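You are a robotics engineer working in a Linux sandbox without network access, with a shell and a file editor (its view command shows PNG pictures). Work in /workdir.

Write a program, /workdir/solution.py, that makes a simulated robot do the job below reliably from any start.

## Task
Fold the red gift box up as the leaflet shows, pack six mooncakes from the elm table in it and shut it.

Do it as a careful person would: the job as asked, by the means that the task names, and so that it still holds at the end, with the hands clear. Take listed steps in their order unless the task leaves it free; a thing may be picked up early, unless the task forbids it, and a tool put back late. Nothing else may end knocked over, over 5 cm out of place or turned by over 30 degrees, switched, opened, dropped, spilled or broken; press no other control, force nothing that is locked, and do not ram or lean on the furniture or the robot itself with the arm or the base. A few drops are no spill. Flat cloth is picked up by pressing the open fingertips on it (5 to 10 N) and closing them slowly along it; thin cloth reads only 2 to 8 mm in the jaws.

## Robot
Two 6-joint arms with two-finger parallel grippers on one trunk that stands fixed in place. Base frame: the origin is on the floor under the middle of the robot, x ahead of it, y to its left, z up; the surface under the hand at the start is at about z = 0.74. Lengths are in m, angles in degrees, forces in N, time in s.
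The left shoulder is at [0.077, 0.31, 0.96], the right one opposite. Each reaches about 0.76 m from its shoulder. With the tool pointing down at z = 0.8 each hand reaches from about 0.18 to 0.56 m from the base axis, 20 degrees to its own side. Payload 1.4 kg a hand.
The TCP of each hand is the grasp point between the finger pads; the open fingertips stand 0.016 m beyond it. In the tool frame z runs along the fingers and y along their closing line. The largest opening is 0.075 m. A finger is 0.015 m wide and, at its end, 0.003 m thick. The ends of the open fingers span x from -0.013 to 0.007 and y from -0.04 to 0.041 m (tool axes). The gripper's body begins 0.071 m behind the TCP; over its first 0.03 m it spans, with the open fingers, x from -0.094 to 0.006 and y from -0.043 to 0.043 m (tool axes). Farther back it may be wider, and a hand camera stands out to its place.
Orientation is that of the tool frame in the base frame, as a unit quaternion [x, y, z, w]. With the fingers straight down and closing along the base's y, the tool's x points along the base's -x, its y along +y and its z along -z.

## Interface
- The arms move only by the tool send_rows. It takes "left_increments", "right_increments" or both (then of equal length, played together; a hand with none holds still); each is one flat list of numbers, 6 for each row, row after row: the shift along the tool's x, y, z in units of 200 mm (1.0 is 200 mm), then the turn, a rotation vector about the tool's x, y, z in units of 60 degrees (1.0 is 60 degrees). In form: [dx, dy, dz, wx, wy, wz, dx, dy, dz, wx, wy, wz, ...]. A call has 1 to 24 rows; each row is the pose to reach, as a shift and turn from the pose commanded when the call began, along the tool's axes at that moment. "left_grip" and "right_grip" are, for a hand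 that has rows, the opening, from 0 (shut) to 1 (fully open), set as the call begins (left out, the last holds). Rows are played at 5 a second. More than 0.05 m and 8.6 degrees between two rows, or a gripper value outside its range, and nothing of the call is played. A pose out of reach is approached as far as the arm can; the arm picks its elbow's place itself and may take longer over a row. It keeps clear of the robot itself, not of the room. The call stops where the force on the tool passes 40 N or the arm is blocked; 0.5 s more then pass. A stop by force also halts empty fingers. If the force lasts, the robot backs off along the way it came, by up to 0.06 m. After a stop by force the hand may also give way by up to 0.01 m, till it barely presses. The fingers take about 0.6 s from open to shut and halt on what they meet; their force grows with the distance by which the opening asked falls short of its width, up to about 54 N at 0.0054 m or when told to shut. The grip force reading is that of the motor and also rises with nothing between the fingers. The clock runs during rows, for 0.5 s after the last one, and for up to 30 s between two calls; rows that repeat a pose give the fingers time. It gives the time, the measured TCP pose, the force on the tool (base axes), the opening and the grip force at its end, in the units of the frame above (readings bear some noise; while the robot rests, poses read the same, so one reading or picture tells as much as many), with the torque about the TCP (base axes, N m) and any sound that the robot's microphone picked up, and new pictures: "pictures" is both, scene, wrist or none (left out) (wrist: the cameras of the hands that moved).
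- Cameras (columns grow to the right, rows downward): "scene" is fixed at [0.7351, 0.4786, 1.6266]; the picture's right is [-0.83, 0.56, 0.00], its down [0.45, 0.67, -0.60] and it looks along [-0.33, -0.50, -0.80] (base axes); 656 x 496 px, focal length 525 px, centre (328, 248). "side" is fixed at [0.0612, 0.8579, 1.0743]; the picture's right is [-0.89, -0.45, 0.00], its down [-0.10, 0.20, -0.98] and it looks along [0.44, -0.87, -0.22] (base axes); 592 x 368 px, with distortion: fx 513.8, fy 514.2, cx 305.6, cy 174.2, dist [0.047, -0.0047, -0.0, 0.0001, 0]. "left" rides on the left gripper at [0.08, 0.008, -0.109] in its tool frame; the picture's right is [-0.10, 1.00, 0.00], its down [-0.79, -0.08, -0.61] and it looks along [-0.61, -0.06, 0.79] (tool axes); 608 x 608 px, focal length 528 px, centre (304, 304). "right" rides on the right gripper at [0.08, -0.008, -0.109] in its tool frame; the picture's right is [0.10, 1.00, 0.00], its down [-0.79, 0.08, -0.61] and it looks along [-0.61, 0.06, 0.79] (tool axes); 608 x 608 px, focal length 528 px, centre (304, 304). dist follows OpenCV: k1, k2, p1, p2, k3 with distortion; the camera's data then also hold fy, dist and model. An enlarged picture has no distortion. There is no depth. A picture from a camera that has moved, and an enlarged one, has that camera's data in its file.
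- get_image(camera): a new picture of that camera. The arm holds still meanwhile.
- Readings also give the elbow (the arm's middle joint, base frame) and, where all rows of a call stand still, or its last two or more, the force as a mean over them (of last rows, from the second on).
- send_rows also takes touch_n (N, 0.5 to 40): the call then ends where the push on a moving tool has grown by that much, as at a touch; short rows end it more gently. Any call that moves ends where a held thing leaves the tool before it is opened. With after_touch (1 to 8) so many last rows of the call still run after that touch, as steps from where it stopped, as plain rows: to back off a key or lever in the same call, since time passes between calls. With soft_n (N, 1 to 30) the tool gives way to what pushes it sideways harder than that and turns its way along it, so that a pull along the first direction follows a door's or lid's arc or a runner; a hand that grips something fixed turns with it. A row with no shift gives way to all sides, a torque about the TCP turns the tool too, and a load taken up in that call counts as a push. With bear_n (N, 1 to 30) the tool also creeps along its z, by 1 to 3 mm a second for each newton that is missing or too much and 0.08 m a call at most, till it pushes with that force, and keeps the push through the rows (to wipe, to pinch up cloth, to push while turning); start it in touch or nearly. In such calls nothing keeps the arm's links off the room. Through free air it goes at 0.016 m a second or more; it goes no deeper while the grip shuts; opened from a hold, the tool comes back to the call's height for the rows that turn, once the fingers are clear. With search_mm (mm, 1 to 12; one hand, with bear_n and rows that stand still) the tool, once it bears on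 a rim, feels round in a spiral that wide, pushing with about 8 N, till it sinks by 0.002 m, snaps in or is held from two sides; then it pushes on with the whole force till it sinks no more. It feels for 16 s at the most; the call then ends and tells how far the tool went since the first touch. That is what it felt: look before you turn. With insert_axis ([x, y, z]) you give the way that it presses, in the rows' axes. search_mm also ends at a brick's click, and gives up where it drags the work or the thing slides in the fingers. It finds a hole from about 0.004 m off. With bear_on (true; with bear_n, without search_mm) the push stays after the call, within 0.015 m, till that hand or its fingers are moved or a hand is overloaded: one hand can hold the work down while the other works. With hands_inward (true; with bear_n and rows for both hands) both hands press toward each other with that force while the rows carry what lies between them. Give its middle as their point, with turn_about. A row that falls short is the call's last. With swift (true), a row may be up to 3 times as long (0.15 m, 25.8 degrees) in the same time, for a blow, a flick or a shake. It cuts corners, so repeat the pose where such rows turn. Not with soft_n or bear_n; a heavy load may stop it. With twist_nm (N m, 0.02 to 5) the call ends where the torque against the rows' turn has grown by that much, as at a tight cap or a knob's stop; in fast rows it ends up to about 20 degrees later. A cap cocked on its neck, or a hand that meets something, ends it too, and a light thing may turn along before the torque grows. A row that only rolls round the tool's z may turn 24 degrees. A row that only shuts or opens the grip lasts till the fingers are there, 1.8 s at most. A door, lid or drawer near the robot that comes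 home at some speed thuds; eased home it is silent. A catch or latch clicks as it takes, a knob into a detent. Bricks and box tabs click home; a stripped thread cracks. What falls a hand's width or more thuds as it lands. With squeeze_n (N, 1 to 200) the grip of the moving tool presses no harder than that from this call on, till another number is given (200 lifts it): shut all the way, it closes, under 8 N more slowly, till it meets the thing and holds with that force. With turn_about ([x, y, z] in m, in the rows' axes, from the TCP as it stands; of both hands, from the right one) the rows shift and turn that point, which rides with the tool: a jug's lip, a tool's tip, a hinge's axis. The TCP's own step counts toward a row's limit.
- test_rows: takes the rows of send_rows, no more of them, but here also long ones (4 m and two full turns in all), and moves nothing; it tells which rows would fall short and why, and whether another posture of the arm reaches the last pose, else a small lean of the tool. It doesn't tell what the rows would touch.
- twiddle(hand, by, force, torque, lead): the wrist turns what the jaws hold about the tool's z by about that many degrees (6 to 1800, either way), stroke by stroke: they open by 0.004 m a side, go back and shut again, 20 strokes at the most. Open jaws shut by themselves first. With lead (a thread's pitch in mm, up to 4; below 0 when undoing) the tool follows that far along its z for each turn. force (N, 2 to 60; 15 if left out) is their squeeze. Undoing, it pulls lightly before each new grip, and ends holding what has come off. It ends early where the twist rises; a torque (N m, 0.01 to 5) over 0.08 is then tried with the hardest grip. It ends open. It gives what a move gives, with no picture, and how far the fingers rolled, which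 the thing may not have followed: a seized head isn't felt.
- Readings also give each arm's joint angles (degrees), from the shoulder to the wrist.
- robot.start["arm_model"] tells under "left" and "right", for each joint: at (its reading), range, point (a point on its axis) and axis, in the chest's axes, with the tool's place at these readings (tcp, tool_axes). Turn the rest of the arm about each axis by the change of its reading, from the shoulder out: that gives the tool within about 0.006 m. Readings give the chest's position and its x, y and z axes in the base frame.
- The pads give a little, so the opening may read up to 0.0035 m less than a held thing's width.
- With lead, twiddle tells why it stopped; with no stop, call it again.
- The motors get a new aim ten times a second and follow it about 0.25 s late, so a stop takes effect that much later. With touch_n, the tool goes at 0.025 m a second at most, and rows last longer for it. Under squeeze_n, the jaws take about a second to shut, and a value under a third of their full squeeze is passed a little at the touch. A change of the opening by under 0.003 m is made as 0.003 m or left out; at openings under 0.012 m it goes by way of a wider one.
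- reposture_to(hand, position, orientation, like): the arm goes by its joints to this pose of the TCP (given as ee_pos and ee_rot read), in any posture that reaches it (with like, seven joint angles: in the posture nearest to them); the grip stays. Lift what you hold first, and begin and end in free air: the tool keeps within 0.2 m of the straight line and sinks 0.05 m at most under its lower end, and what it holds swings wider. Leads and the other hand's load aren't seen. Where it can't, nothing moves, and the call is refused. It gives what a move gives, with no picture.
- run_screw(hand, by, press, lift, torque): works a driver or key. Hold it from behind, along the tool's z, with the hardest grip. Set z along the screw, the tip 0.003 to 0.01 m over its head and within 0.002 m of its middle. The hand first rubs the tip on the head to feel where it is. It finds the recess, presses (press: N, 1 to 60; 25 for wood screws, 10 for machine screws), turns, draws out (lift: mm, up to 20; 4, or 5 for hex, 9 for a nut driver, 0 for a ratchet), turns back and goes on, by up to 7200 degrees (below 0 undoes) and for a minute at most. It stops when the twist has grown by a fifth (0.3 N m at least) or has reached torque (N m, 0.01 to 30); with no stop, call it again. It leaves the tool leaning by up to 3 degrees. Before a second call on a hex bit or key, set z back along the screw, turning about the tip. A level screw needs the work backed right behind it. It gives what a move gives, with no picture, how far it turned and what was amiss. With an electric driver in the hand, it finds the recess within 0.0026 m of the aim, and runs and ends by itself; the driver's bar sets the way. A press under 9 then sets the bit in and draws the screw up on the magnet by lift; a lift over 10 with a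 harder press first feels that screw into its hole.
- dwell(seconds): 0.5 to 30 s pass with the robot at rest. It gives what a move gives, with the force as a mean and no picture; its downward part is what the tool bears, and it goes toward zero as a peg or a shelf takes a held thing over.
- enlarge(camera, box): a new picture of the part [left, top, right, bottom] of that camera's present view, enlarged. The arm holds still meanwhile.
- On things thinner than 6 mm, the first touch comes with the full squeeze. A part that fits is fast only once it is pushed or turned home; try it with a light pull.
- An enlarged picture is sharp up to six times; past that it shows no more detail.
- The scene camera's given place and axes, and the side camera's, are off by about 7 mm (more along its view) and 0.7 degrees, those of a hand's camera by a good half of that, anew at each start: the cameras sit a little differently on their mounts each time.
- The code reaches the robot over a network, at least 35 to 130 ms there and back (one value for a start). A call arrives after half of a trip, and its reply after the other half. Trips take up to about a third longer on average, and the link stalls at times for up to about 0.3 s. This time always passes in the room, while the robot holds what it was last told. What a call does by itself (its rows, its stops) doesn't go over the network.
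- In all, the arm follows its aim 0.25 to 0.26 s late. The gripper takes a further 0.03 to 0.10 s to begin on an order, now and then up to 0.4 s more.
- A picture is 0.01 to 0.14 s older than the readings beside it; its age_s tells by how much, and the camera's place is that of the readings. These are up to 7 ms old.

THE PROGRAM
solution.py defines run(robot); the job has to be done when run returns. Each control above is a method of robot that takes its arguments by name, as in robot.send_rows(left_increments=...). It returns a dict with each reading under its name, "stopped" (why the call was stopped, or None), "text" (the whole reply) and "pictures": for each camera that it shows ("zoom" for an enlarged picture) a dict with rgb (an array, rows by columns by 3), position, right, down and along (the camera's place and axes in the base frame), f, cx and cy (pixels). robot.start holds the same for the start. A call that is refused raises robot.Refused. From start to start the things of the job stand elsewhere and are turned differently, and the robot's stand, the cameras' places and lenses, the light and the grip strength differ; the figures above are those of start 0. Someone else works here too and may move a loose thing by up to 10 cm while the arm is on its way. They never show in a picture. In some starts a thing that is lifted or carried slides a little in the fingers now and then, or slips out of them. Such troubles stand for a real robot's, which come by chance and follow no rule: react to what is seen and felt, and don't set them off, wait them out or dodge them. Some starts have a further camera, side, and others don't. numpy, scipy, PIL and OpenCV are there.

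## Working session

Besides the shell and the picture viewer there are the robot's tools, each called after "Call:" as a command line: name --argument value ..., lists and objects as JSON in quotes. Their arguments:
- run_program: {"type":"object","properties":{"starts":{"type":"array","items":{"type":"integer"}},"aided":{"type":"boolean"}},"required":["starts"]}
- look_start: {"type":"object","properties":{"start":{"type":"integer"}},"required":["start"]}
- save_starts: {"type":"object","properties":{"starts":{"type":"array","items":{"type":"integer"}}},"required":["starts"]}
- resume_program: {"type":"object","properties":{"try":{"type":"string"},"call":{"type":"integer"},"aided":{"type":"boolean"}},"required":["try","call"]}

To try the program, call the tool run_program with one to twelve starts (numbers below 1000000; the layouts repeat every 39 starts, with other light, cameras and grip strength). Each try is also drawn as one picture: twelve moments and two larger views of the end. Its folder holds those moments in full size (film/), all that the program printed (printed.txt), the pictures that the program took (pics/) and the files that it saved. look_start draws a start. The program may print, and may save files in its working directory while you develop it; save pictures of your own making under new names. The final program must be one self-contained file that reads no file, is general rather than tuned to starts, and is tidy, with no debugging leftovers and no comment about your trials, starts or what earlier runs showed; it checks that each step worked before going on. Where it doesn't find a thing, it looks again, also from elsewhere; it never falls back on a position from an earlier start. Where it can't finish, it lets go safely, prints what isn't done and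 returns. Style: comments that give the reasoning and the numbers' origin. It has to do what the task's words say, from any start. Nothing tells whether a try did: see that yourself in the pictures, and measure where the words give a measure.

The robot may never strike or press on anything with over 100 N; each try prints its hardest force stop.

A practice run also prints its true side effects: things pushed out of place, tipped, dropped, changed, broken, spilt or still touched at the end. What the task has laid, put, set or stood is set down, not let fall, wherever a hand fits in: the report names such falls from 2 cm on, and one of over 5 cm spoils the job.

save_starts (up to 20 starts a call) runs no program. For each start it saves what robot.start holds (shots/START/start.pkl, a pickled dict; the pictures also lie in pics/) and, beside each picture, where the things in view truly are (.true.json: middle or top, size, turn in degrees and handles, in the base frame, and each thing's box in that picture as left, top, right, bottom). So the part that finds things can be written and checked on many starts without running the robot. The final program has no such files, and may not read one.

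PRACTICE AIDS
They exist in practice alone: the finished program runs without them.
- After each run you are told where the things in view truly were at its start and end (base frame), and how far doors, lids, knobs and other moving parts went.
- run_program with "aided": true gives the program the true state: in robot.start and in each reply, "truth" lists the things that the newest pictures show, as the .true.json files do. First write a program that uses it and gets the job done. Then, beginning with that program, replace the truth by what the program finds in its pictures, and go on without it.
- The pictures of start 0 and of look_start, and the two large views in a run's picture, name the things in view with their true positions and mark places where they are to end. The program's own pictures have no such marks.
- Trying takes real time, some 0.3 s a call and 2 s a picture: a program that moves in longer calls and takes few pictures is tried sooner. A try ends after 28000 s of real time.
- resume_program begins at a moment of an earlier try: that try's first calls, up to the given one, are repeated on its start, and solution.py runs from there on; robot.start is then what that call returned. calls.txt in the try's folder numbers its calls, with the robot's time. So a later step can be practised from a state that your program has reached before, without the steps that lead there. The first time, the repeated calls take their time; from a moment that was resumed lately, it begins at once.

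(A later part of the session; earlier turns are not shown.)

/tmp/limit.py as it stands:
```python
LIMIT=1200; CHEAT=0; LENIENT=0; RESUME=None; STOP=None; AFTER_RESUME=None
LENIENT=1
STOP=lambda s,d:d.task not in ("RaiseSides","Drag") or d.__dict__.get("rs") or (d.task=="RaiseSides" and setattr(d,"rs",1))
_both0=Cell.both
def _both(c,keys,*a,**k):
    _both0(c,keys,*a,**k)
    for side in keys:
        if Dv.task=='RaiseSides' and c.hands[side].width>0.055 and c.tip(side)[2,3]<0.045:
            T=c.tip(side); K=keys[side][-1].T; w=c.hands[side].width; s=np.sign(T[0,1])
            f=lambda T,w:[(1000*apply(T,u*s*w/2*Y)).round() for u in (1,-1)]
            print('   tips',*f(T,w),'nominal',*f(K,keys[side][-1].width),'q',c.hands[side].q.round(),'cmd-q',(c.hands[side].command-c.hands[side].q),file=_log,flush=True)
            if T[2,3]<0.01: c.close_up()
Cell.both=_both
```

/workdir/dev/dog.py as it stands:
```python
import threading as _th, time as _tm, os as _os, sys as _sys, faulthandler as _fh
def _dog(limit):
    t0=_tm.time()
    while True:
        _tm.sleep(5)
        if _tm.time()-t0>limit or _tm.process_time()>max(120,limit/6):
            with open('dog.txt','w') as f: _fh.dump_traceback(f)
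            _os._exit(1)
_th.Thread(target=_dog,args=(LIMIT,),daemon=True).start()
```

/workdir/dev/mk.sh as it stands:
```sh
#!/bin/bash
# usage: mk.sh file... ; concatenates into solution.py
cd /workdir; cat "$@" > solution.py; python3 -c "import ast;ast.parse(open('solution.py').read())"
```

Call:
run_program --starts '[125,127,129,134]' --aided true

```text
start 125: the program ran to its end; ended at 106 s after 61 calls; force stops 0; side effects: none; picture: runs/121_start125/film.png
truly, at the start (base frame, m): red gift box middle [0.482, 0.062, 0.741], turned 169.0 degrees; mooncake middle [0.742, -0.255, 0.753], turned -6.0 degrees; red gift box inside top [0.482, 0.06, 0.743], turned 169.0 degrees; mooncake middle [0.55, -0.263, 0.753], turned -21.0 degrees; mooncake middle [0.468, -0.255, 0.753], turned -67.0 degrees; mooncake middle [0.717, 0.33, 0.753], turned -18.0 degrees; mooncake middle [0.561, 0.317, 0.753], turned -76.0 degrees; mooncake middle [0.447, 0.293, 0.753], turned -110.0 degrees; red gift box right lid wing middle [0.342, -0.102, 0.741], turned to 0.0 degrees (shut 90.0, open 0.0); red gift box right back ear middle [0.35, -0.009, 0.741], turned to 0.0 degrees (shut 90.0, open 0.0); wide green plug middle [0.422, 0.609, 0.744], turned -107.0 degrees; green lead middle [0.443, 0.495, 0.742]; red gift box lid middle [0.448, -0.119, 0.741], turned to 0.0 degrees (shut 90.0, open 0.0); red gift box back wall middle [0.464, -0.031, 0.741], turned to -0.0 degrees (shut 90.0, open 0.0); small green plug middle [0.464, 0.607, 0.744], turned 88.0 degrees; red gift box right side middle [0.367, 0.083, 0.741], turned to 0.0 degrees (shut 90.0, open 0.0)
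truly, at the end (base frame, m): red gift box middle [0.439, 0.065, 0.742], turned 160.0 degrees; mooncake middle [0.742, -0.255, 0.753], turned -6.0 degrees; red gift box inside top [0.439, 0.063, 0.743], turned 160.0 degrees; mooncake middle [0.55, -0.263, 0.753], turned -21.0 degrees; mooncake middle [0.467, -0.259, 0.753], turned -66.0 degrees; mooncake middle [0.717, 0.33, 0.753], turned -18.0 degrees; mooncake middle [0.561, 0.317, 0.753], turned -76.0 degrees; mooncake middle [0.447, 0.293, 0.753], turned -110.0 degrees; red gift box lid flap middle [0.345, -0.188, 0.742], turned to 0.0 degrees (shut 90.0, open 0.0); red gift box lid middle [0.375, -0.108, 0.742], turned to -0.0 degrees (shut 90.0, open 0.0); red gift box right front ear middle [0.363, 0.196, 0.742], turned to 0.0 degrees (shut 90.0, open 0.0); red gift box right lid wing middle [0.274, -0.073, 0.742], turned to 0.0 degrees (shut 90.0, open 0.0); red gift box right side middle [0.33, 0.105, 0.742], turned to 0.1 degrees (shut 90.0, open 0.0); red gift box left lid wing middle [0.475, -0.148, 0.742], turned to 0.1 degrees (shut 90.0, open 0.0); red gift box back wall middle [0.406, -0.024, 0.742], turned to 0.0 degrees (shut 90.0, open 0.0); red gift box right back ear middle [0.297, 0.017, 0.742], turned to 0.0 degrees (shut 90.0, open 0.0)
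truly, parts that move: red gift box right lid wing turns from 90 (shut) to 0 (open) degrees: 0 at the start, 0 to 0 on the way, 0 at the end; red gift box right back ear turns from 90 (shut) to 0 (open) degrees: 0 at the start, 0 to 0 on the way, 0 at the end; red gift box lid turns from 90 (shut) to 0 (open) degrees: 0 at the start, 0 to 0 on the way, -0 at the end; red gift box back wall turns from 90 (shut) to 0 (open) degrees: -0 at the start, -0 to -0 on the way, 0 at the end; red gift box right side turns from 90 (shut) to 0 (open) degrees: 0 at the start, 0 to 0.1 on the way, 0.1 at the end; red gift box lid flap turns from 90 (shut) to 0 (open) degrees: 0 at the start, 0 to 0 on the way, 0 at the end; red gift box right front ear turns from 90 (shut) to 0 (open) degrees: 0 at the start, 0 to 0 on the way, 0 at the end; red gift box inner wall turns from 90 (shut) to 0 (open) degrees: 0 at the start, 0 to 0 on the way, -0 at the end
RaiseSides: the left jaws don't hold what they should

start 127: the program ran to its end; ended at 121 s after 67 calls; force stops 0; side effects: none; picture: runs/121_start127/film.png
truly, at the start (base frame, m): red gift box middle [0.489, 0.051, 0.741], turned -173.0 degrees; mooncake middle [0.415, -0.316, 0.753], turned -65.0 degrees; red gift box inside top [0.489, 0.049, 0.743], turned -173.0 degrees; mooncake middle [0.389, 0.302, 0.753], turned -16.0 degrees; mooncake middle [0.34, 0.226, 0.753], turned -70.0 degrees; mooncake middle [0.615, 0.279, 0.753], turned 17.0 degrees; mooncake middle [0.502, -0.353, 0.753], turned -7.0 degrees; mooncake middle [0.593, -0.293, 0.753], turned -12.0 degrees; red gift box right front ear middle [0.361, 0.131, 0.741], turned to 0.0 degrees (shut 90.0, open 0.0); red gift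 box wall top middle [0.474, 0.168, 0.741], turned to -0.0 degrees (shut 90.0, open 0.0); red gift box inner wall middle [0.471, 0.192, 0.741], turned to 0.0 degrees (shut 90.0, open 0.0); red gift box front wall middle [0.477, 0.145, 0.741], turned to -0.0 degrees (shut 90.0, open 0.0); red gift box right side middle [0.372, 0.036, 0.741], turned to 0.0 degrees (shut 90.0, open 0.0); red gift box right lid wing middle [0.406, -0.148, 0.741], turned to 0.0 degrees (shut 90.0, open 0.0); red gift box right back ear middle [0.385, -0.057, 0.741], turned to 0.0 degrees (shut 90.0, open 0.0); red gift box left front ear middle [0.593, 0.161, 0.741], turned to 0.0 degrees (shut 90.0, open 0.0)
truly, at the end (base frame, m): red gift box middle [0.421, 0.055, 0.741], turned 166.0 degrees; mooncake middle [0.415, -0.316, 0.753], turned -65.0 degrees; red gift box inside top [0.421, 0.053, 0.743], turned 166.0 degrees; mooncake middle [0.389, 0.302, 0.753], turned -16.0 degrees; mooncake middle [0.343, 0.241, 0.753], turned -59.0 degrees; mooncake middle [0.615, 0.279, 0.753], turned 17.0 degrees; mooncake middle [0.502, -0.353, 0.753], turned -7.0 degrees; mooncake middle [0.593, -0.293, 0.753], turned -12.0 degrees; red gift box right front ear middle [0.339, 0.175, 0.758], turned to 0.1 degrees (shut 90.0, open 0.0); red gift box lid flap middle [0.356, -0.207, 0.746], turned to 0.1 degrees (shut 90.0, open 0.0); red gift box right lid wing middle [0.272, -0.101, 0.744], turned to 0.0 degrees (shut 90.0, open 0.0); red gift box right side middle [0.315, 0.081, 0.758], turned to 52.1 degrees (shut 90.0, open 0.0); red gift box lid middle [0.377, -0.124, 0.744], turned to -0.6 degrees (shut 90.0, open 0.0); red gift box inner wall middle [0.456, 0.192, 0.743], turned to 0.1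 degrees (shut 90.0, open 0.0); red gift box wall top middle [0.45, 0.17, 0.742], turned to -0.0 degrees (shut 90.0, open 0.0); red gift box front wall middle [0.444, 0.147, 0.742], turned to 1.0 degrees (shut 90.0, open 0.0)
truly, parts that move: red gift box right front ear turns from 90 (shut) to 0 (open) degrees: 0 at the start, 0 to 0.1 on the way, 0.1 at the end; red gift box wall top turns from 90 (shut) to 0 (open) degrees: -0 at the start, -0 to 0.1 on the way, -0 at the end; red gift box inner wall turns from 90 (shut) to 0 (open) degrees: 0 at the start, 0 to 0.1 on the way, 0.1 at the end; red gift box front wall turns from 90 (shut) to 0 (open) degrees: -0 at the start, -0 to 1.3 on the way, 1 at the end; red gift box right side turns from 90 (shut) to 0 (open) degrees: 0 at the start, 0 to 92.9 on the way, 52.1 at the end; red gift box right lid wing turns from 90 (shut) to 0 (open) degrees: 0 at the start, 0 to 0 on the way, 0 at the end; red gift box right back ear turns from 90 (shut) to 0 (open) degrees: 0 at the start, 0 to 0 on the way, 0 at the end; red gift box left front ear turns from 90 (shut) to 0 (open) degrees: 0 at the start, 0 to 0 on the way, 0 at the end

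start 129: the program ran to its end; ended at 92 s after 52 calls; force stops 0; side effects: none; picture: runs/121_start129/film.png
truly, at the start (base frame, m): red gift box middle [0.515, 0.106, 0.741], turned 152.0 degrees; mooncake middle [0.483, 0.341, 0.753], turned -86.0 degrees; red gift box inside top [0.514, 0.104, 0.743], turned 152.0 degrees; mooncake middle [0.75, -0.204, 0.753], turned 56.0 degrees; mooncake middle [0.445, -0.264, 0.753], turned -95.0 degrees; mooncake middle [0.589, 0.342, 0.753], turned -48.0 degrees; mooncake middle [0.553, -0.258, 0.753], turned 5.0 degrees; mooncake middle [0.675, 0.338, 0.753], turned -13.0 degrees; red gift box right lid wing middle [0.331, -0.008, 0.741], turned to 0.0 degrees (shut 90.0, open 0.0); red gift box lid flap middle [0.387, -0.131, 0.741], turned to 0.0 degrees (shut 90.0, open 0.0); wide green plug middle [0.472, 0.609, 0.744], turned -107.0 degrees; red gift box lid middle [0.427, -0.057, 0.741], turned to -0.0 degrees (shut 90.0, open 0.0); green lead middle [0.493, 0.495, 0.742]; red gift box right back ear middle [0.367, 0.078, 0.741], turned to 0.0 degrees (shut 90.0, open 0.0); small green plug middle [0.514, 0.607, 0.744], turned 88.0 degrees; red gift box back wall middle [0.47, 0.022, 0.741], turned to -0.0 degrees (shut 90.0, open 0.0)
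truly, at the end (base frame, m): red gift box middle [0.472, 0.012, 0.742], turned 149.0 degrees; mooncake middle [0.483, 0.341, 0.753], turned -86.0 degrees; red gift box inside top [0.471, 0.011, 0.743], turned 149.0 degrees; mooncake middle [0.75, -0.204, 0.753], turned 56.0 degrees; mooncake middle [0.443, -0.274, 0.753], turned -89.0 degrees; mooncake middle [0.589, 0.342, 0.753], turned -48.0 degrees; mooncake middle [0.553, -0.258, 0.753], turned 5.0 degrees; mooncake middle [0.675, 0.338, 0.753], turned -13.0 degrees; red gift box lid flap middle [0.333, -0.218, 0.742], turned to 0.0 degrees (shut 90.0, open 0.0); red gift box lid middle [0.377, -0.146, 0.742], turned to -0.0 degrees (shut 90.0, open 0.0); red gift box right lid wing middle [0.283, -0.093, 0.742], turned to 0.0 degrees (shut 90.0, open 0.0); red gift box left lid wing middle [0.467, -0.203, 0.742], turned to 0.0 degrees (shut 90.0, open 0.0); red gift box back wall middle [0.423, -0.069, 0.742], turned to 0.0 degrees (shut 90.0, open 0.0); red gift box right back ear middle [0.323, -0.008, 0.742], turned to -0.0 degrees (shut 90.0, open 0.0); red gift box right front ear middle [0.421, 0.155, 0.742], turned to 0.1 degrees (shut 90.0, open 0.0); red gift box left back ear middle [0.523, -0.128, 0.742], turned to 0.2 degrees (shut 90.0, open 0.0)
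truly, parts that move: red gift box right lid wing turns from 90 (shut) to 0 (open) degrees: 0 at the start, 0 to 0 on the way, 0 at the end; red gift box lid flap turns from 90 (shut) to 0 (open) degrees: 0 at the start, 0 to 0 on the way, 0 at the end; red gift box lid turns from 90 (shut) to 0 (open) degrees: -0 at the start, -0.1 to -0 on the way, -0 at the end; red gift box right back ear turns from 90 (shut) to 0 (open) degrees: 0 at the start, 0 to 0 on the way, -0 at the end; red gift box back wall turns from 90 (shut) to 0 (open) degrees: -0 at the start, -0 to -0 on the way, 0 at the end; red gift box left lid wing turns from 90 (shut) to 0 (open) degrees: 0 at the start, 0 to 0 on the way, 0 at the end; red gift box right front ear turns from 90 (shut) to 0 (open) degrees: 0 at the start, 0 to 0.1 on the way, 0.1 at the end; red gift box right side turns from 90 (shut) to 0 (open) degrees: 0 at the start, 0 to 0 on the way, 0 at the end
RaiseSides: the left jaws don't hold what they should

start 134: the program ran to its end; ended at 103 s after 58 calls; force stops 0; side effects: none; picture: runs/121_start134/film.png
truly, at the start (base frame, m): red gift box middle [0.432, 0.096, 0.741], turned -177.0 degrees; mooncake middle [0.487, 0.358, 0.753], turned -25.0 degrees; red gift box inside top [0.432, 0.095, 0.743], turned -177.0 degrees; mooncake middle [0.601, 0.34, 0.753], turned -12.0 degrees; mooncake middle [0.4, 0.337, 0.753], turned -90.0 degrees; mooncake middle [0.405, -0.287, 0.753], turned -83.0 degrees; mooncake middle [0.66, -0.165, 0.753], turned 48.0 degrees; mooncake middle [0.473, -0.298, 0.753], turned 1.0 degrees; red gift box right lid wing middle [0.334, -0.096, 0.741], turned to 0.0 degrees (shut 90.0, open 0.0); red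 gift box right back ear middle [0.32, -0.003, 0.741], turned to 0.0 degrees (shut 90.0, open 0.0); wide green plug middle [0.372, 0.609, 0.744], turned -107.0 degrees; green lead middle [0.393, 0.495, 0.742]; small green plug middle [0.414, 0.607, 0.744], turned 88.0 degrees; red gift box lid middle [0.441, -0.088, 0.741], turned to 0.0 degrees (shut 90.0, open 0.0); red gift box back wall middle [0.437, 0.002, 0.741], turned to -0.0 degrees (shut 90.0, open 0.0); wide yellow plug middle [0.452, 0.609, 0.744], turned -21.0 degrees
truly, at the end (base frame, m): red gift box middle [0.418, 0.058, 0.741], turned 159.0 degrees; mooncake middle [0.487, 0.358, 0.753], turned -25.0 degrees; red gift box inside top [0.417, 0.057, 0.743], turned 159.0 degrees; mooncake middle [0.601, 0.34, 0.753], turned -12.0 degrees; mooncake middle [0.4, 0.337, 0.753], turned -90.0 degrees; mooncake middle [0.405, -0.287, 0.753], turned -83.0 degrees; mooncake middle [0.66, -0.165, 0.753], turned 48.0 degrees; mooncake middle [0.473, -0.298, 0.753], turned 1.0 degrees; red gift box lid flap middle [0.322, -0.193, 0.748], turned to 0.0 degrees (shut 90.0, open 0.0); red gift box lid middle [0.352, -0.114, 0.745], turned to -0.4 degrees (shut 90.0, open 0.0); red gift box right front ear middle [0.35, 0.187, 0.758], turned to 0.0 degrees (shut 90.0, open 0.0); red gift box right lid wing middle [0.251, -0.078, 0.745], turned to 0.1 degrees (shut 90.0, open 0.0); red gift box left lid wing middle [0.451, -0.155, 0.746], turned to 1.4 degrees (shut 90.0, open 0.0); red gift box right side middle [0.316, 0.097, 0.758], turned to 51.8 degrees (shut 90.0, open 0.0); red gift box back wall middle [0.384, -0.03, 0.742], turned to 2.1 degrees (shut 90.0, open 0.0); red gift box right back ear middle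 [0.282, 0.009, 0.758], turned to 0.0 degrees (shut 90.0, open 0.0)
truly, parts that move: red gift box right lid wing turns from 90 (shut) to 0 (open) degrees: 0 at the start, 0 to 0.1 on the way, 0.1 at the end; red gift box right back ear turns from 90 (shut) to 0 (open) degrees: 0 at the start, 0 to 0 on the way, 0 at the end; red gift box lid turns from 90 (shut) to 0 (open) degrees: 0 at the start, -0.4 to 2 on the way, -0.4 at the end; red gift box back wall turns from 90 (shut) to 0 (open) degrees: -0 at the start, -0 to 15.4 on the way, 2.1 at the end; red gift box right front ear turns from 90 (shut) to 0 (open) degrees: 0 at the start, 0 to 0 on the way, 0 at the end; red gift box inner wall turns from 90 (shut) to 0 (open) degrees: 0 at the start, 0 to 0 on the way, -0 at the end; red gift box wall top turns from 90 (shut) to 0 (open) degrees: -0 at the start, -0 to -0 on the way, -0 at the end; red gift box lid flap turns from 90 (shut) to 0 (open) degrees: 0 at the start, 0 to 0 on the way, 0 at the end
```

```bash
cd /workdir; for d in runs/121_start*; do awk '/^## RaiseSides/{p=1} p&&n<16{print; n++}' $d/calls.log | grep -v "get_image\|enlarge" | cut -c1-190; done
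```

```text
## RaiseSides@38 0.51 left ((30, 30), 74, 0.03, -30, 1) (0.045, 35, 270, 0)  [real 71 cpu 15]
39 76 l[11] [118. -32.  56.] w70.0 F[ 1. -0. -0.] r[11] [-104.   48.   57.] w0.0 F[-2. -2. -1.] B(0,3,-0)   
## glance ('right',) err(-0,-4,0.4)   (np.float64(58.17452776771988), np.float64(61.71532234272863))
41 80 r[17] [-105.   46.    3.] w0.0 F[ 0.  0. 17.] B(-1,4,-0)   
## glance ('left',) err(1,-4,0.0)   (np.float64(34.105007758729585), np.float64(34.717196591283596))
43 82 l[8] [114. -31.  -1.] w70.0 F[-2.  1.  0.] B(-1,4,-0)   
   tips [149. -27.  -5.] [ 80. -34.   3.] nominal [150. -30.   0.] [ 80. -37.   8.] q [ 39.  30. 124.  18.  91. -66.] cmd-q [-0.2  0.3  0.5  0.5 -0.7  0. ]
45 85 l[7] [106. -31.   0.] w70.3 F[3. 1. 1.] B(-1,4,-0)   
   tips [141. -27.  -4.] [ 71. -34.   4.] nominal [138. -30.   0.] [ 68. -37.   8.] q [ 38.  32. 121.  21.  91. -66.] cmd-q [-0.5 -0.5 -0.8 -6.   1.  -1.2]
47 86 l[3] [ 78. -28.  32.] w60.4 F[ 0. -0. -1.] B(-1,4,-0)   
   tips [107. -25.  25.] [ 49. -31.  39.] nominal [137. -30.  19.] [ 78. -36.  27.] q [ 38.  27. 120.  19.  93. -67.] cmd-q [ 0.1 -0.2 -0.1 -1.2  0.5 -0.1]
48 88 l[8] [ 68. -34.  44.] w60.4 F[1. 1. 0.] B(-1,4,-0)   
## RaiseSides@38 0.71 left ((38, 22), 74, 0, -30, 1) (0.045, 35, 300, 0)  [real 67 cpu 12]
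39 72 l[13] [119.  -2.  56.] w70.0 F[ 1. -0. -0.] r[13] [-101.   44.   57.] w0.0 F[2. 2. 0.] B(0,-1,0)   
## glance ('right',) err(-0,1,0.2)   (np.float64(81.05266353199838), np.float64(86.5600964362354))
41 76 r[15] [-106.   46.    2.] w0.0 F[-0. -1. 16.] B(0,-1,-0)   
## glance ('left',) err(1,2,-0.1)   (np.float64(38.646859369314726), np.float64(39.31889459024667))
43 78 l[8] [112.  -1.   6.] w70.0 F[0. 1. 9.] B(-1,-2,0)   
   tips [146.   2.   1.] [77. -5. 10.] nominal [150.   0.   0.] [80. -7.  8.] q [ 49.  33. 118.  25.  92. -49.] cmd-q [ 0.1  1.   1.5 -1.6 -0.6  0.2]
45 80 l[6] [110.  -2.   5.] w70.4 F[3. 3. 7.] B(-1,-2,0)   
   tips [145.   2.   2.] [75. -6.  8.] nominal [138.   0.   0.] [68. -7.  8.] q [ 49.  34. 115.  27.  91. -49.] cmd-q [-1.   0.4 -0.3 -7.1  2.5 -1.9]
47 81 l[3] [105.  -3.  18.] w60.9 F[ 3.  1. -1.] B(-1,-3,0 t3) sF3  
   tips [135.   0.  14.] [74. -6. 21.] nominal [137.   0.  19.] [78. -6. 27.] q [ 49.  32. 116.  28.  92. -50.] cmd-q [-0.2 -1.7 -0.6 -4.   2.4 -1.1]
48 84 l[8] [103.  -3.  27.] w60.9 F[ 1.  1. -2.] B(-2,-3,0 t6) sF6 ba2  
## RaiseSides@29 0.68 left ((30, 30), 55, 0.03, -30, 1) (0.045, 20, 270, 0)  [real 59 cpu 12]
30 63 l[12] [114. -32.  55.] w69.8 F[ 1. -0. -0.] r[12] [-107.   45.   57.] w0.0 F[1. 2. 0.] B(-5,-9,1)   
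## glance ('right',) err(5,9,-0.5)   (np.float64(45.53474824204046), np.float64(47.75981274158008))
32 67 r[15] [-103.   49.   -1.] w0.0 F[ 1.  1. 15.] B(-5,-9,0)   
## glance ('left',) err(5,9,-0.8)   (np.float64(35.06700260903098), np.float64(35.93597228369687))
34 70 l[8] [115. -33.  -2.] w69.8 F[-1.  0.  3.] B(-5,-9,1)   
   tips [149. -29.  -6.] [ 80. -36.   2.] nominal [150. -30.   0.] [ 80. -37.   8.] q [ 38.  38. 110.  24.  89. -79.] cmd-q [ 0.1  0.4  0.7  0.5 -0.9  0.4]
36 72 l[7] [109. -32.   0.] w70.1 F[ 2. -0.  2.] B(-5,-9,1)   
   tips [144. -29.  -3.] [ 75. -36.   4.] nominal [138. -30.   0.] [ 68. -37.   8.] q [ 38.  39. 107.  27.  90. -78.] cmd-q [-0.3  0.  -1.2 -6.6 -0.3 -1. ]
38 73 l[3] [ 73. -28.  35.] w60.0 F[-0.  0. -0.] B(-3,-9,1)   
   tips [102. -26.  28.] [ 44. -31.  42.] nominal [137. -30.  19.] [ 78. -36.  27.] q [ 38.  35. 106.  24.  90. -79.] cmd-q [-0.3 -0.7  1.  -1.6  0.1 -0.2]
39 76 l[8] [ 71. -36.  42.] w60.0 F[-3. -1. -1.] B(-3,-9,1)   
## RaiseSides@29 0.79 left ((38, 22), 74, 0, -30, 1) (0.045, 35, 300, 0)  [real 57 cpu 15]
30 56 l[10] [117.  -2.  54.] w69.7 F[ 3. -2.  0.] r[10] [-104.   48.   55.] w0.0 F[2. 1. 0.] B(2,-3,-0)   
## glance ('right',) err(-2,3,0.4)   (np.float64(81.93328278712443), np.float64(88.57378368948415))
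32 60 r[15] [-107.   45.    3.] w0.0 F[ 2.  1. 16.] B(2,-3,-0)   
## glance ('left',) err(-2,5,0.1)   (np.float64(37.4579521370229), np.float64(38.26326220991467))
34 62 l[8] [113.  -3.   6.] w69.6 F[0. 0. 8.] B(2,-5,-0)   
   tips [147.   0.   1.] [79. -7. 10.] nominal [150.   0.   0.] [80. -7.  8.] q [ 50.  30. 122.  23.  96. -55.] cmd-q [-0.1  1.2  0.9 -1.1 -1.3  0. ]
36 64 l[6] [105.  -4.   5.] w70.1 F[ 6. -0.  5.] B(2,-5,-0)   
   tips [140.  -0.   1.] [70. -8. 10.] nominal [138.   0.   0.] [68. -7.  8.] q [ 49.  32. 119.  24.  95. -56.] cmd-q [-0.4  0.5 -0.8 -6.4  1.3 -0.8]
38 66 l[3] [104.  -4.  21.] w60.5 F[ 3.  0. -1.] B(-0,-6,-0 t4) sF4  
   tips [134.  -1.  17.] [74. -7. 25.] nominal [137.   0.  19.] [78. -6. 27.] q [ 49.  29. 119.  26.  96. -56.] cmd-q [-0.1 -1.1 -1.  -4.5  1.5 -0.7]
39 68 l[8] [102.  -4.  28.] w60.3 F[ 3.  1. -1.] B(-0,-6,-0 t6) sF6 ba2  
```

```bash
cd /workdir; awk '/^class Belief/{p=1} /^def find_cakes/{p=0} p' src/4_sight.py
```

```text
class Belief:
    """One Gaussian over the arms' errors, the cameras' mounts, the box's pose and its creases (in radians)."""

    # Creases that are sought together, and the angles that they can have.
    GROUPS = ([{("side", s): (-5, 110)} for s in (NEAR, FAR)]
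              + [{(ear, s): (-35, 115)} for ear in ("front ear", "back ear") for s in (NEAR, FAR)]
              + [{"front": (-5, 95), "rim": (-5, 100), "inner": (-10, 115)}, {"back": (-5, 95), "lid": (-15, 100)}]
              + [{("wing", s): (-20, 115)} for s in (NEAR, FAR)] + [{"flap": (-20, 115)}])
    TOUCHED, LEFT_ALONE = 6, 2.5

    def __init__(self):
        # The task gives the cameras' errors; a joint's zero, sag and play add up to its 2 to 6 degrees.
        spreads = {"scene": [0.008, 0.008, 0.015, 0.012, 0.012, 0.012],
                   "box": [0.1, 0.1, 0.0003, 0.002, 0.002, 0.5], "folds": [0.004] * len(CREASES)}
        for side in SIDES:
            spreads[side, "zero"] = np.radians([1.0, 0.7, 0.7, 2.5, 2.5, 3.5])
            spreads[side, "sag"] = np.radians([0, 0.04, 0.05, 0.15, 0.15, 0])
            spreads[side, "play"] = np.radians([0.15, 0.2, 0.15, 0.2, 0.25, 0.25])
            spreads[side, "base"] = [0.005, 0.005, 0.002, 0.004, 0.006, 0]
            spreads[side, "mount"] = [0.004, 0.004, 0.008, 0.007, 0.007, 0.007]
        ends = np.cumsum([len(v) for v in spreads.values()])
        self.part = {key: np.arange(end - len(v), end) for (key, v), end in zip(spreads.items(), ends)}
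        self.spread = np.concatenate(list(spreads.values())) + 1e-7
        self.x, self.P = np.zeros(ends[-1]), np.diag(self.spread ** 2)
        self["box"] = [0.45, 0, TABLE, 0, 0, np.pi]
        for side in SIDES:
            self[side, "sag"] = np.radians([0, 0.04, 0.05, 0.12, 0.1, 0])
        # By how many degrees each crease may have changed since the last look; 0 if it is flat or locked.
        self.doubt = dict.fromkeys(CREASES, 0)
        self.locked = False

    def __getitem__(self, key):
        return self.x[self.part[key]]

    def __setitem__(self, key, value):
        self.x[self.part[key]] = value

    def renew(self, key, value):
        """Forget all about these unknowns but that they are near a value."""
        index = self.part[key]
        self.x[index] = value
        self.P[index, :] = self.P[:, index] = 0
        self.P[index, index] = self.spread[index] ** 2

    def loosen(self, way, share=0.0):
        """The box may have moved by so much, and its creases by such a share of their doubt."""
        index = np.r_[self.part["box"][[0, 1, 5]], self.part["folds"]]
        self.P[index, index] += np.square(np.r_[way, way, way / 0.15, share * np.radians(list(self.doubt.values()))])

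    @property
    def box(self):
        x, y, z, pitch, roll, yaw = self["box"]
        return nudge(np.array([x, y, z, pitch, roll, 0])) @ pose(turn(Z, np.degrees(yaw)))

    @box.setter
    def box(self, B):
        self["box"] = [*B[:2, 3], TABLE, 0, 0, np.radians(yaw_of(B))]

    @property
    def folds(self):
        return dict(zip(CREASES, np.degrees(self["folds"]).tolist()))

    def expect(self, folds):
        self["folds"] = np.radians(list({**self.folds, **folds}.values()))
        self.suspect(folds)

    def suspect(self, creases):
        self.doubt.update(dict.fromkeys(creases, self.TOUCHED))

    def lock(self):
        self.expect(LOCKED)
        self.locked, index = True, self.part["folds"][[CREASES.index(name) for name in LOCKED]]
        self.P[index, :] = self.P[:, index] = 0
        self.P[index, index] = self.spread[index] ** 2
        self.doubt.update(dict.fromkeys(LOCKED, 0))

    def motions(self):
        return self.box @ fold(np.degrees(self["folds"]))

    def joint_errors(self, hand, q):
        """True minus read joint angles."""
        side = hand.side
        return np.degrees(self[side, "zero"] + self[side, "play"] + self[side, "sag"] * hand.chain.weight_torques(q))

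    def camera(self, view):
        """A picture's true camera pose, and as twists (v, w) how each unknown moves it."""
        twists = np.zeros((len(self.x), 6))
        if view.hand:
            side, chain, q = view.hand.side, view.hand.chain, view.hand.q
            key = side, "mount"
            T, p, a = chain.forward(q + self.joint_errors(view.hand, q))
            T = nudge(self[side, "base"]) @ T @ view.mount @ nudge(self[key])
            twists[self.part[side, "base"]] = np.eye(6)
            for name, gain in (("zero", 1), ("play", 1), ("sag", chain.weight_torques(q)[:, None])):
                twists[self.part[side, name]] = gain * np.hstack([cross(p, a), a])
        else:
            key, T = "scene", view.given @ nudge(self["scene"])
        axes = T[:3, :3].T
        twists[self.part[key]] = np.block([[axes, 0 * axes], [cross(T[:3, 3], axes), axes]])
        return T, twists

    def admit(self, view):
        """Mask the arms out of a new picture. A hand's camera has moved, so its play is new."""
        if view.hand:
            self.renew((view.hand.side, "play"), 0)
        camera = self.camera(view)[0]
        for hand in view.hands:
            centres = body_centres(hand.chain, hand.q + self.joint_errors(hand, hand.q), hand.width)
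            centres = apply(nudge(self[hand.side, "base"]), centres)
            if hand is view.hand:
                count = 2 * len(FINGER)
                view.mask(camera, centres[:count], RADII[:count] + 4 * MM)
                view.free[int(view.project(view.mount, [0.012, 0, -0.045])[1]):] = 0  # the palm
            else:
                view.mask(camera, centres, RADII + 14 * MM)
        return view

    def solve(self, measure, prior, rounds):
        """Gauss-Newton from the present mean; measure() gives weighted residuals and slopes."""
        scale = np.outer(self.spread, self.spread)
        information = np.linalg.inv(self.P / scale)
        for _ in range(rounds):
            r, J = measure()
            J = J * self.spread
            H = information + J.T @ J
            self.x = self.x - self.spread * np.linalg.solve(H, J.T @ r + information @ ((self.x - prior) / self.spread))
        return np.linalg.inv(H) * scale

    def see_fingertips(self, views):
        """Tie a hand's camera to its open fingers, which stand out in the mean of several pictures."""
        view, brightness = views[0], np.mean([np.exp(view.bright) for view in views], 0)
        key = view.hand.side, "mount"
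        tips = np.array([APEX * [1, s, 1] + s * view.hand.width / 2 * Y for s in (1, -1)])
        found = [finger_apex(brightness, p) for p in view.project(view.mount, tips)]
        if found[0] is None or found[1] is None:
            return False

        def residuals(six):
            return (view.project(view.mount @ nudge(six), tips) - found).ravel() / 0.6

        def measure():
            r, J = residuals(self[key]), np.zeros((4, len(self.x)))
            J[:, self.part[key]] = np.transpose([residuals(self[key] + 1e-6 * e) - r for e in np.eye(6)]) / 1e-6
            return r, J

        prior = self.x.copy()
        P = self.solve(measure, prior, 3)
        fits = abs(residuals(self[key])).max() < 2.5
        self.x, self.P = (self.x, P) if fits else (prior, self.P)
        return fits

    def slopes(self, view, flat, panels, normals):
        """Pixels of points of the blank, and how each unknown moves them along image normals."""
        camera, twists = self.camera(view)
        motions = self.motions()
        points = apply(motions[panels], flat)
        local = apply(inverse(camera), points)
        pull = np.hstack([normals, -(normals * local[:, :2]).sum(1, keepdims=True) / local[:, 2:]])
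        pull = (pull * view.f / local[:, 2:]) @ camera[:3, :3].T
        wrench = np.hstack([pull, cross(points, pull)])
        J = -wrench @ twists.T
        J[:, self.part["box"]] = np.hstack([pull, cross(points - self.box[:3, 3], pull)])
        axes = rotate(motions[1:], [PANELS[name][2] for name in CREASES])
        pivots = apply(motions[1:], [PANELS[name][1] for name in CREASES])
        J[:, self.part["folds"]] = wrench @ np.hstack([cross(pivots, axes), axes]).T * CARRIES[:, panels].T
        return view.pixels(local), J

    def refine(self, views, reaches=(0.005, 0.003, 0.002), first=None):
        """Fit all unknowns to the edges nearest to the expected ones (as if the box stood at `first`)."""
        prior = self.x.copy()
        for reach in reaches:
            motions = self.motions() if first is None else first @ inverse(self.box) @ self.motions()
            first, matches = None, []
            for view in views:
                camera = self.camera(view)[0]
                flat, points, tangents, shown = card_edges(camera[:3, 3], motions, slice(None))
                pixels, normals, weight, scale = view.trace(apply(inverse(camera), points), tangents @ camera[:3, :3])
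                use = np.flatnonzero(shown & (weight > 0.3))
                steps = np.outer(reach * scale[use] + 1, np.linspace(-1, 1, 25))
                line = pixels[use, None] + steps[..., None] * normals[use, None]
                over, free = sample(view.red, line) - RED, sample(view.free, line) > 0.99
                a, b = over[:, :-1], over[:, 1:]
                offsets = steps[:, :-1] + np.diff(steps) * a / np.maximum(a - b, 1e-6)
                offsets = np.where((a > 0) & (b <= 0) & free[:, :-1] & free[:, 1:], offsets, np.inf)
                offset = offsets[np.arange(len(use)), abs(offsets).argmin(1)]
                use, offset = use[np.isfinite(offset)], offset[np.isfinite(offset)]
                matches.append((view, flat[use], RIM_PANEL[use], normals[use],
                                pixels[use] + offset[:, None] * normals[use], scale[use]))

            def measure():
                rows = []
                for view, flat, panels, normals, found, scale in matches:
                    pixels, J = self.slopes(view, flat, panels, normals)
                    r = ((pixels - found) * normals).sum(1)
                    # Neighbouring points err alike, so each counts for little; far-off ones for less.
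                    noise = (1 + 0.4 * reach * scale) * np.sqrt(1 + (r / (0.3 + 0.3 * reach * scale)) ** 2)
                    rows.append(np.column_stack([r, J]) / noise[:, None])
                rows = np.vstack(rows)
                return rows[:, 0], rows[:, 1:]

            P = self.solve(measure, prior, 3)
        self.P = P

    def support(self, views, tolerance=0.003):
        """For each panel, the number of its edge points that are seen and that should be."""
        seen, due = np.zeros((2, len(NAMES)))
        for view in views:
            camera = self.camera(view)[0]
            _, points, tangents, shown = card_edges(camera[:3, 3], self.motions(), slice(None))
            value, weight = view.agreement(apply(inverse(camera), points), tangents @ camera[:3, :3], tolerance)
            seen += np.bincount(RIM_PANEL, shown * weight * value, len(NAMES))
            due += np.bincount(RIM_PANEL, shown * weight, len(NAMES))
        return seen, due

    def seek_box(self, views, way, angle, count):
        """The best pose for the box as it is folded, up to so far from the expected one."""
        sets = []
        for view in views:
            camera = self.camera(view)[0]
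            _, points, tangents, shown = card_edges(camera[:3, 3], self.motions(), slice(None, None, 2))
            sets.append((view, inverse(camera), apply(inverse(self.box), points[shown]), tangents[shown] @ self.box[:3, :3]))
        guess = np.array([*self.box[:2, 3], yaw_of(self.box)])

        def score(tries, tolerance):
            total = -0.02 * length((tries - guess) / [0.001, 0.001, 0.4]) * (way < 0.05)
            for (view, back, points, tangents), part in itertools.product(sets, range(0, len(tries), 1000)):
                T = back @ on_table(*tries[part:part + 1000].T)
                value, weight = view.agreement(spread(T, points), tangents @ T[:, :3, :3].swapaxes(1, 2),
                                               tolerance * np.clip(way / 0.06, 0.7, 1.7))
                total[part:part + 1000] += ((value - 0.25) * weight).sum(1)
            return total

        return on_table(*hunt(score, guess, guess, [way, way, angle], count))

    def discover(self, views):
        """Find the flat blank, in whichever picture shows it best and however it is turned."""
        finds = []
        for view, yaw in itertools.product(views, (180, 240, 120, 0, 60, 300)):
            self.box = on_table(0.45, 0.0, yaw)
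            self.box = self.seek_box([view], 0.2, 32, 3000)
            seen, due = (n.sum() for n in self.support([view], 0.006))
            finds.append((seen / (due + 40), self.box))
            if finds[-1][0] > 0.7:
                break
        share, self.box = max(finds, key=lambda find: find[0])
        return share

    def seek_folds(self, views, group, trust):
        """The best angles for a group of creases.

        Seen from few places, a standing panel can have the outline of a flat one. So it takes some
        edge points' evidence to leave the expected angles, the more if nothing has touched them.
        """
        which = [CREASES.index(name) for name in group]
        pick = np.flatnonzero(CARRIES[which].any(0)[RIM_PANEL])[::2 if len(which) > 1 else 1]
        angles, cameras = np.degrees(self["folds"]), [self.camera(view)[0] for view in views]
        price = trust if max(map(self.doubt.get, group)) == self.TOUCHED else 20

        def score(tries, tolerance):
            shapes = np.tile(angles, (len(tries), 1))
            shapes[:, which] = tries
            motions, total = self.box @ fold(shapes), -price * np.minimum(length(tries - angles[which]) / 30, 1)
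            for view, camera in zip(views, cameras):
                _, points, tangents, shown = card_edges(camera[:3, 3], motions, pick)
                value, weight = view.agreement(apply(inverse(camera), points), tangents @ camera[:3, :3],
                                               tolerance * (0.5 if len(which) == 1 else 1))
                total += ((value - 0.4) * weight * shown).sum(1)
            return total

        limits = np.array(list(group.values()))
        best = hunt(score, angles[which], limits.mean(1), np.ptp(limits, axis=1) / 2, (40, 300, 700)[len(which) - 1])
        self.x[self.part["folds"][which]] = np.radians(best)

    def follow(self, views, trust):
        """Find the box and its creases again; gives the share of its edges that the pictures bear out."""
        best = None
        expected = self.x.copy(), self.P.copy()
        for way, angle, count in ((0.02, 8, 600), (0.13, 40, 8000)):
            self.x, self.P = (a.copy() for a in expected)
            self.box = self.seek_box(views, way, angle, count)
            for _ in range(2):
                for group in self.GROUPS:
                    seen, due = (n[[NAMES.index(name) for name in group]] for n in self.support(views))
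                    if any(map(self.doubt.get, group)) and (np.any(seen < 0.75 * due - 1) or due.sum() < 8):
                        self.seek_folds(views, group, trust)
                before = self.x.copy()
                self.P = expected[1].copy()
                self.loosen(0.02, 1)
                self.refine(views)
                if abs(self.x - before)[self.part["box"][:2]].max() < 0.002:
                    break
            seen, due = self.support(views)
            share = seen.sum() / (due.sum() + 10)
            if best is None or share > best[0]:
                best = share, self.x, self.P
            if share > 0.55:
                break
        share, self.x, self.P = best
        self.doubt = {name: min(doubt, self.LEFT_ALONE) for name, doubt in self.doubt.items()}
        return share

    def adjust(self, view, way):
        """Learn from one picture whose camera may be off by so much; gives edge points seen and due."""
        before = self.x.copy(), self.P.copy()
        self.refine([view], (0.008, 0.004, 0.003, 0.002), self.seek_box([view], way, way * 200, int(way * 50000)))
        seen, due = (n.sum() for n in self.support([view]))
        if seen < 0.5 * due:
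            self.x, self.P = before
        return seen, due


# ------------------------------------------------------------------------------------------------
# The table from above: pictures are laid onto a level grid of cells.

CELL = 2 * MM
COOLEST = -0.33  # of wood, against its usual warmth; grey things are at about -0.55
CELLS = np.stack(np.meshgrid(np.arange(0.1, 0.8, CELL), np.arange(-0.64, 0.52, CELL), indexing="ij"), -1)


def from_above(belief, view, height):
    """For each cell at a height: whether the picture shows it, its warmth over the wood's, and its redness."""
    pixels = view.project(belief.camera(view)[0], np.dstack([CELLS, np.full(CELLS.shape[:2], height)]))
    pixels = np.clip(pixels, -9, 9999).astype(np.float32)
    free, warm, red = (cv2.remap(image, pixels, None, cv2.INTER_LINEAR) for image in (view.free, view.warm, view.red))
    wood = view.warm[(view.red < 0.05) & (view.warm > 0.25) & (view.free > 0)]
    return free > 0, warm - (np.median(wood) if len(wood) > 500 else 0.55), red


def disc_mean(image, radius):
    reach = np.arange(-int(radius / CELL), int(radius / CELL) + 1) * CELL
    disc = (np.hypot(*np.meshgrid(reach, reach)) <= radius).astype(np.float32)
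    return cv2.filter2D(image.astype(np.float32), -1, disc / disc.sum())


def over_wood(free, warm, red):
    """Warmth over that of the wood close by: the window's light makes parts of the table cooler."""
    wood = free & (red < RED / 2) & (warm > COOLEST)
    for _ in range(3):
        total, count = (cv2.GaussianBlur(np.float32(values * wood), (0, 0), 25 * MM / CELL) for values in (warm, 1))
        level = total / (count + 0.02)
        wood &= warm < level + 0.12
    return warm - level
```

```bash
cd /workdir; ls; wc -l src/*.py; cat dev/b.sh; cat /tmp/exp.py
```

```text
dev
pics
runs
shots
solution.py
src
start0
view
   189 src/1_math.py
   114 src/2_carton.py
    81 src/3_body.py
   616 src/4_sight.py
   550 src/5_cell.py
  1027 src/6_steps.py
    97 src/7_main.py
  2674 total
#!/bin/bash
# dev build: b.sh LIMIT [python assignments...]   e.g. b.sh 3000 'CHEAT=1' 'RESUME="/workdir/runs/x/cp/50.pkl"' 'STOP=lambda s,d:d.steps>=2'
cd /workdir; { echo "LIMIT=$1; CHEAT=0; LENIENT=0; RESUME=None; STOP=None; AFTER_RESUME=None"; shift; for a in "$@"; do echo "$a"; done; } > /tmp/limit.py
dev/mk.sh src/[1-7]_*.py /tmp/limit.py dev/dog.py dev/harness.py
_both0=Cell.both
def _both(c,keys,*a,**k):
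    _both0(c,keys,*a,**k)
    for side in keys:
        if Dv.task=='RaiseSides' and c.hands[side].width>0.055 and c.tip(side)[2,3]<0.045:
            T=c.tip(side); K=keys[side][-1].T; w=c.hands[side].width; s=np.sign(T[0,1])
            f=lambda T,w:[(1000*apply(T,u*s*w/2*Y)).round() for u in (1,-1)]
            print('   tips',*f(T,w),'nominal',*f(K,keys[side][-1].width),'q',c.hands[side].q.round(),'cmd-q',(c.hands[side].command-c.hands[side].q),file=_log,flush=True)
            if T[2,3]<0.01: c.close_up()
Cell.both=_both
```

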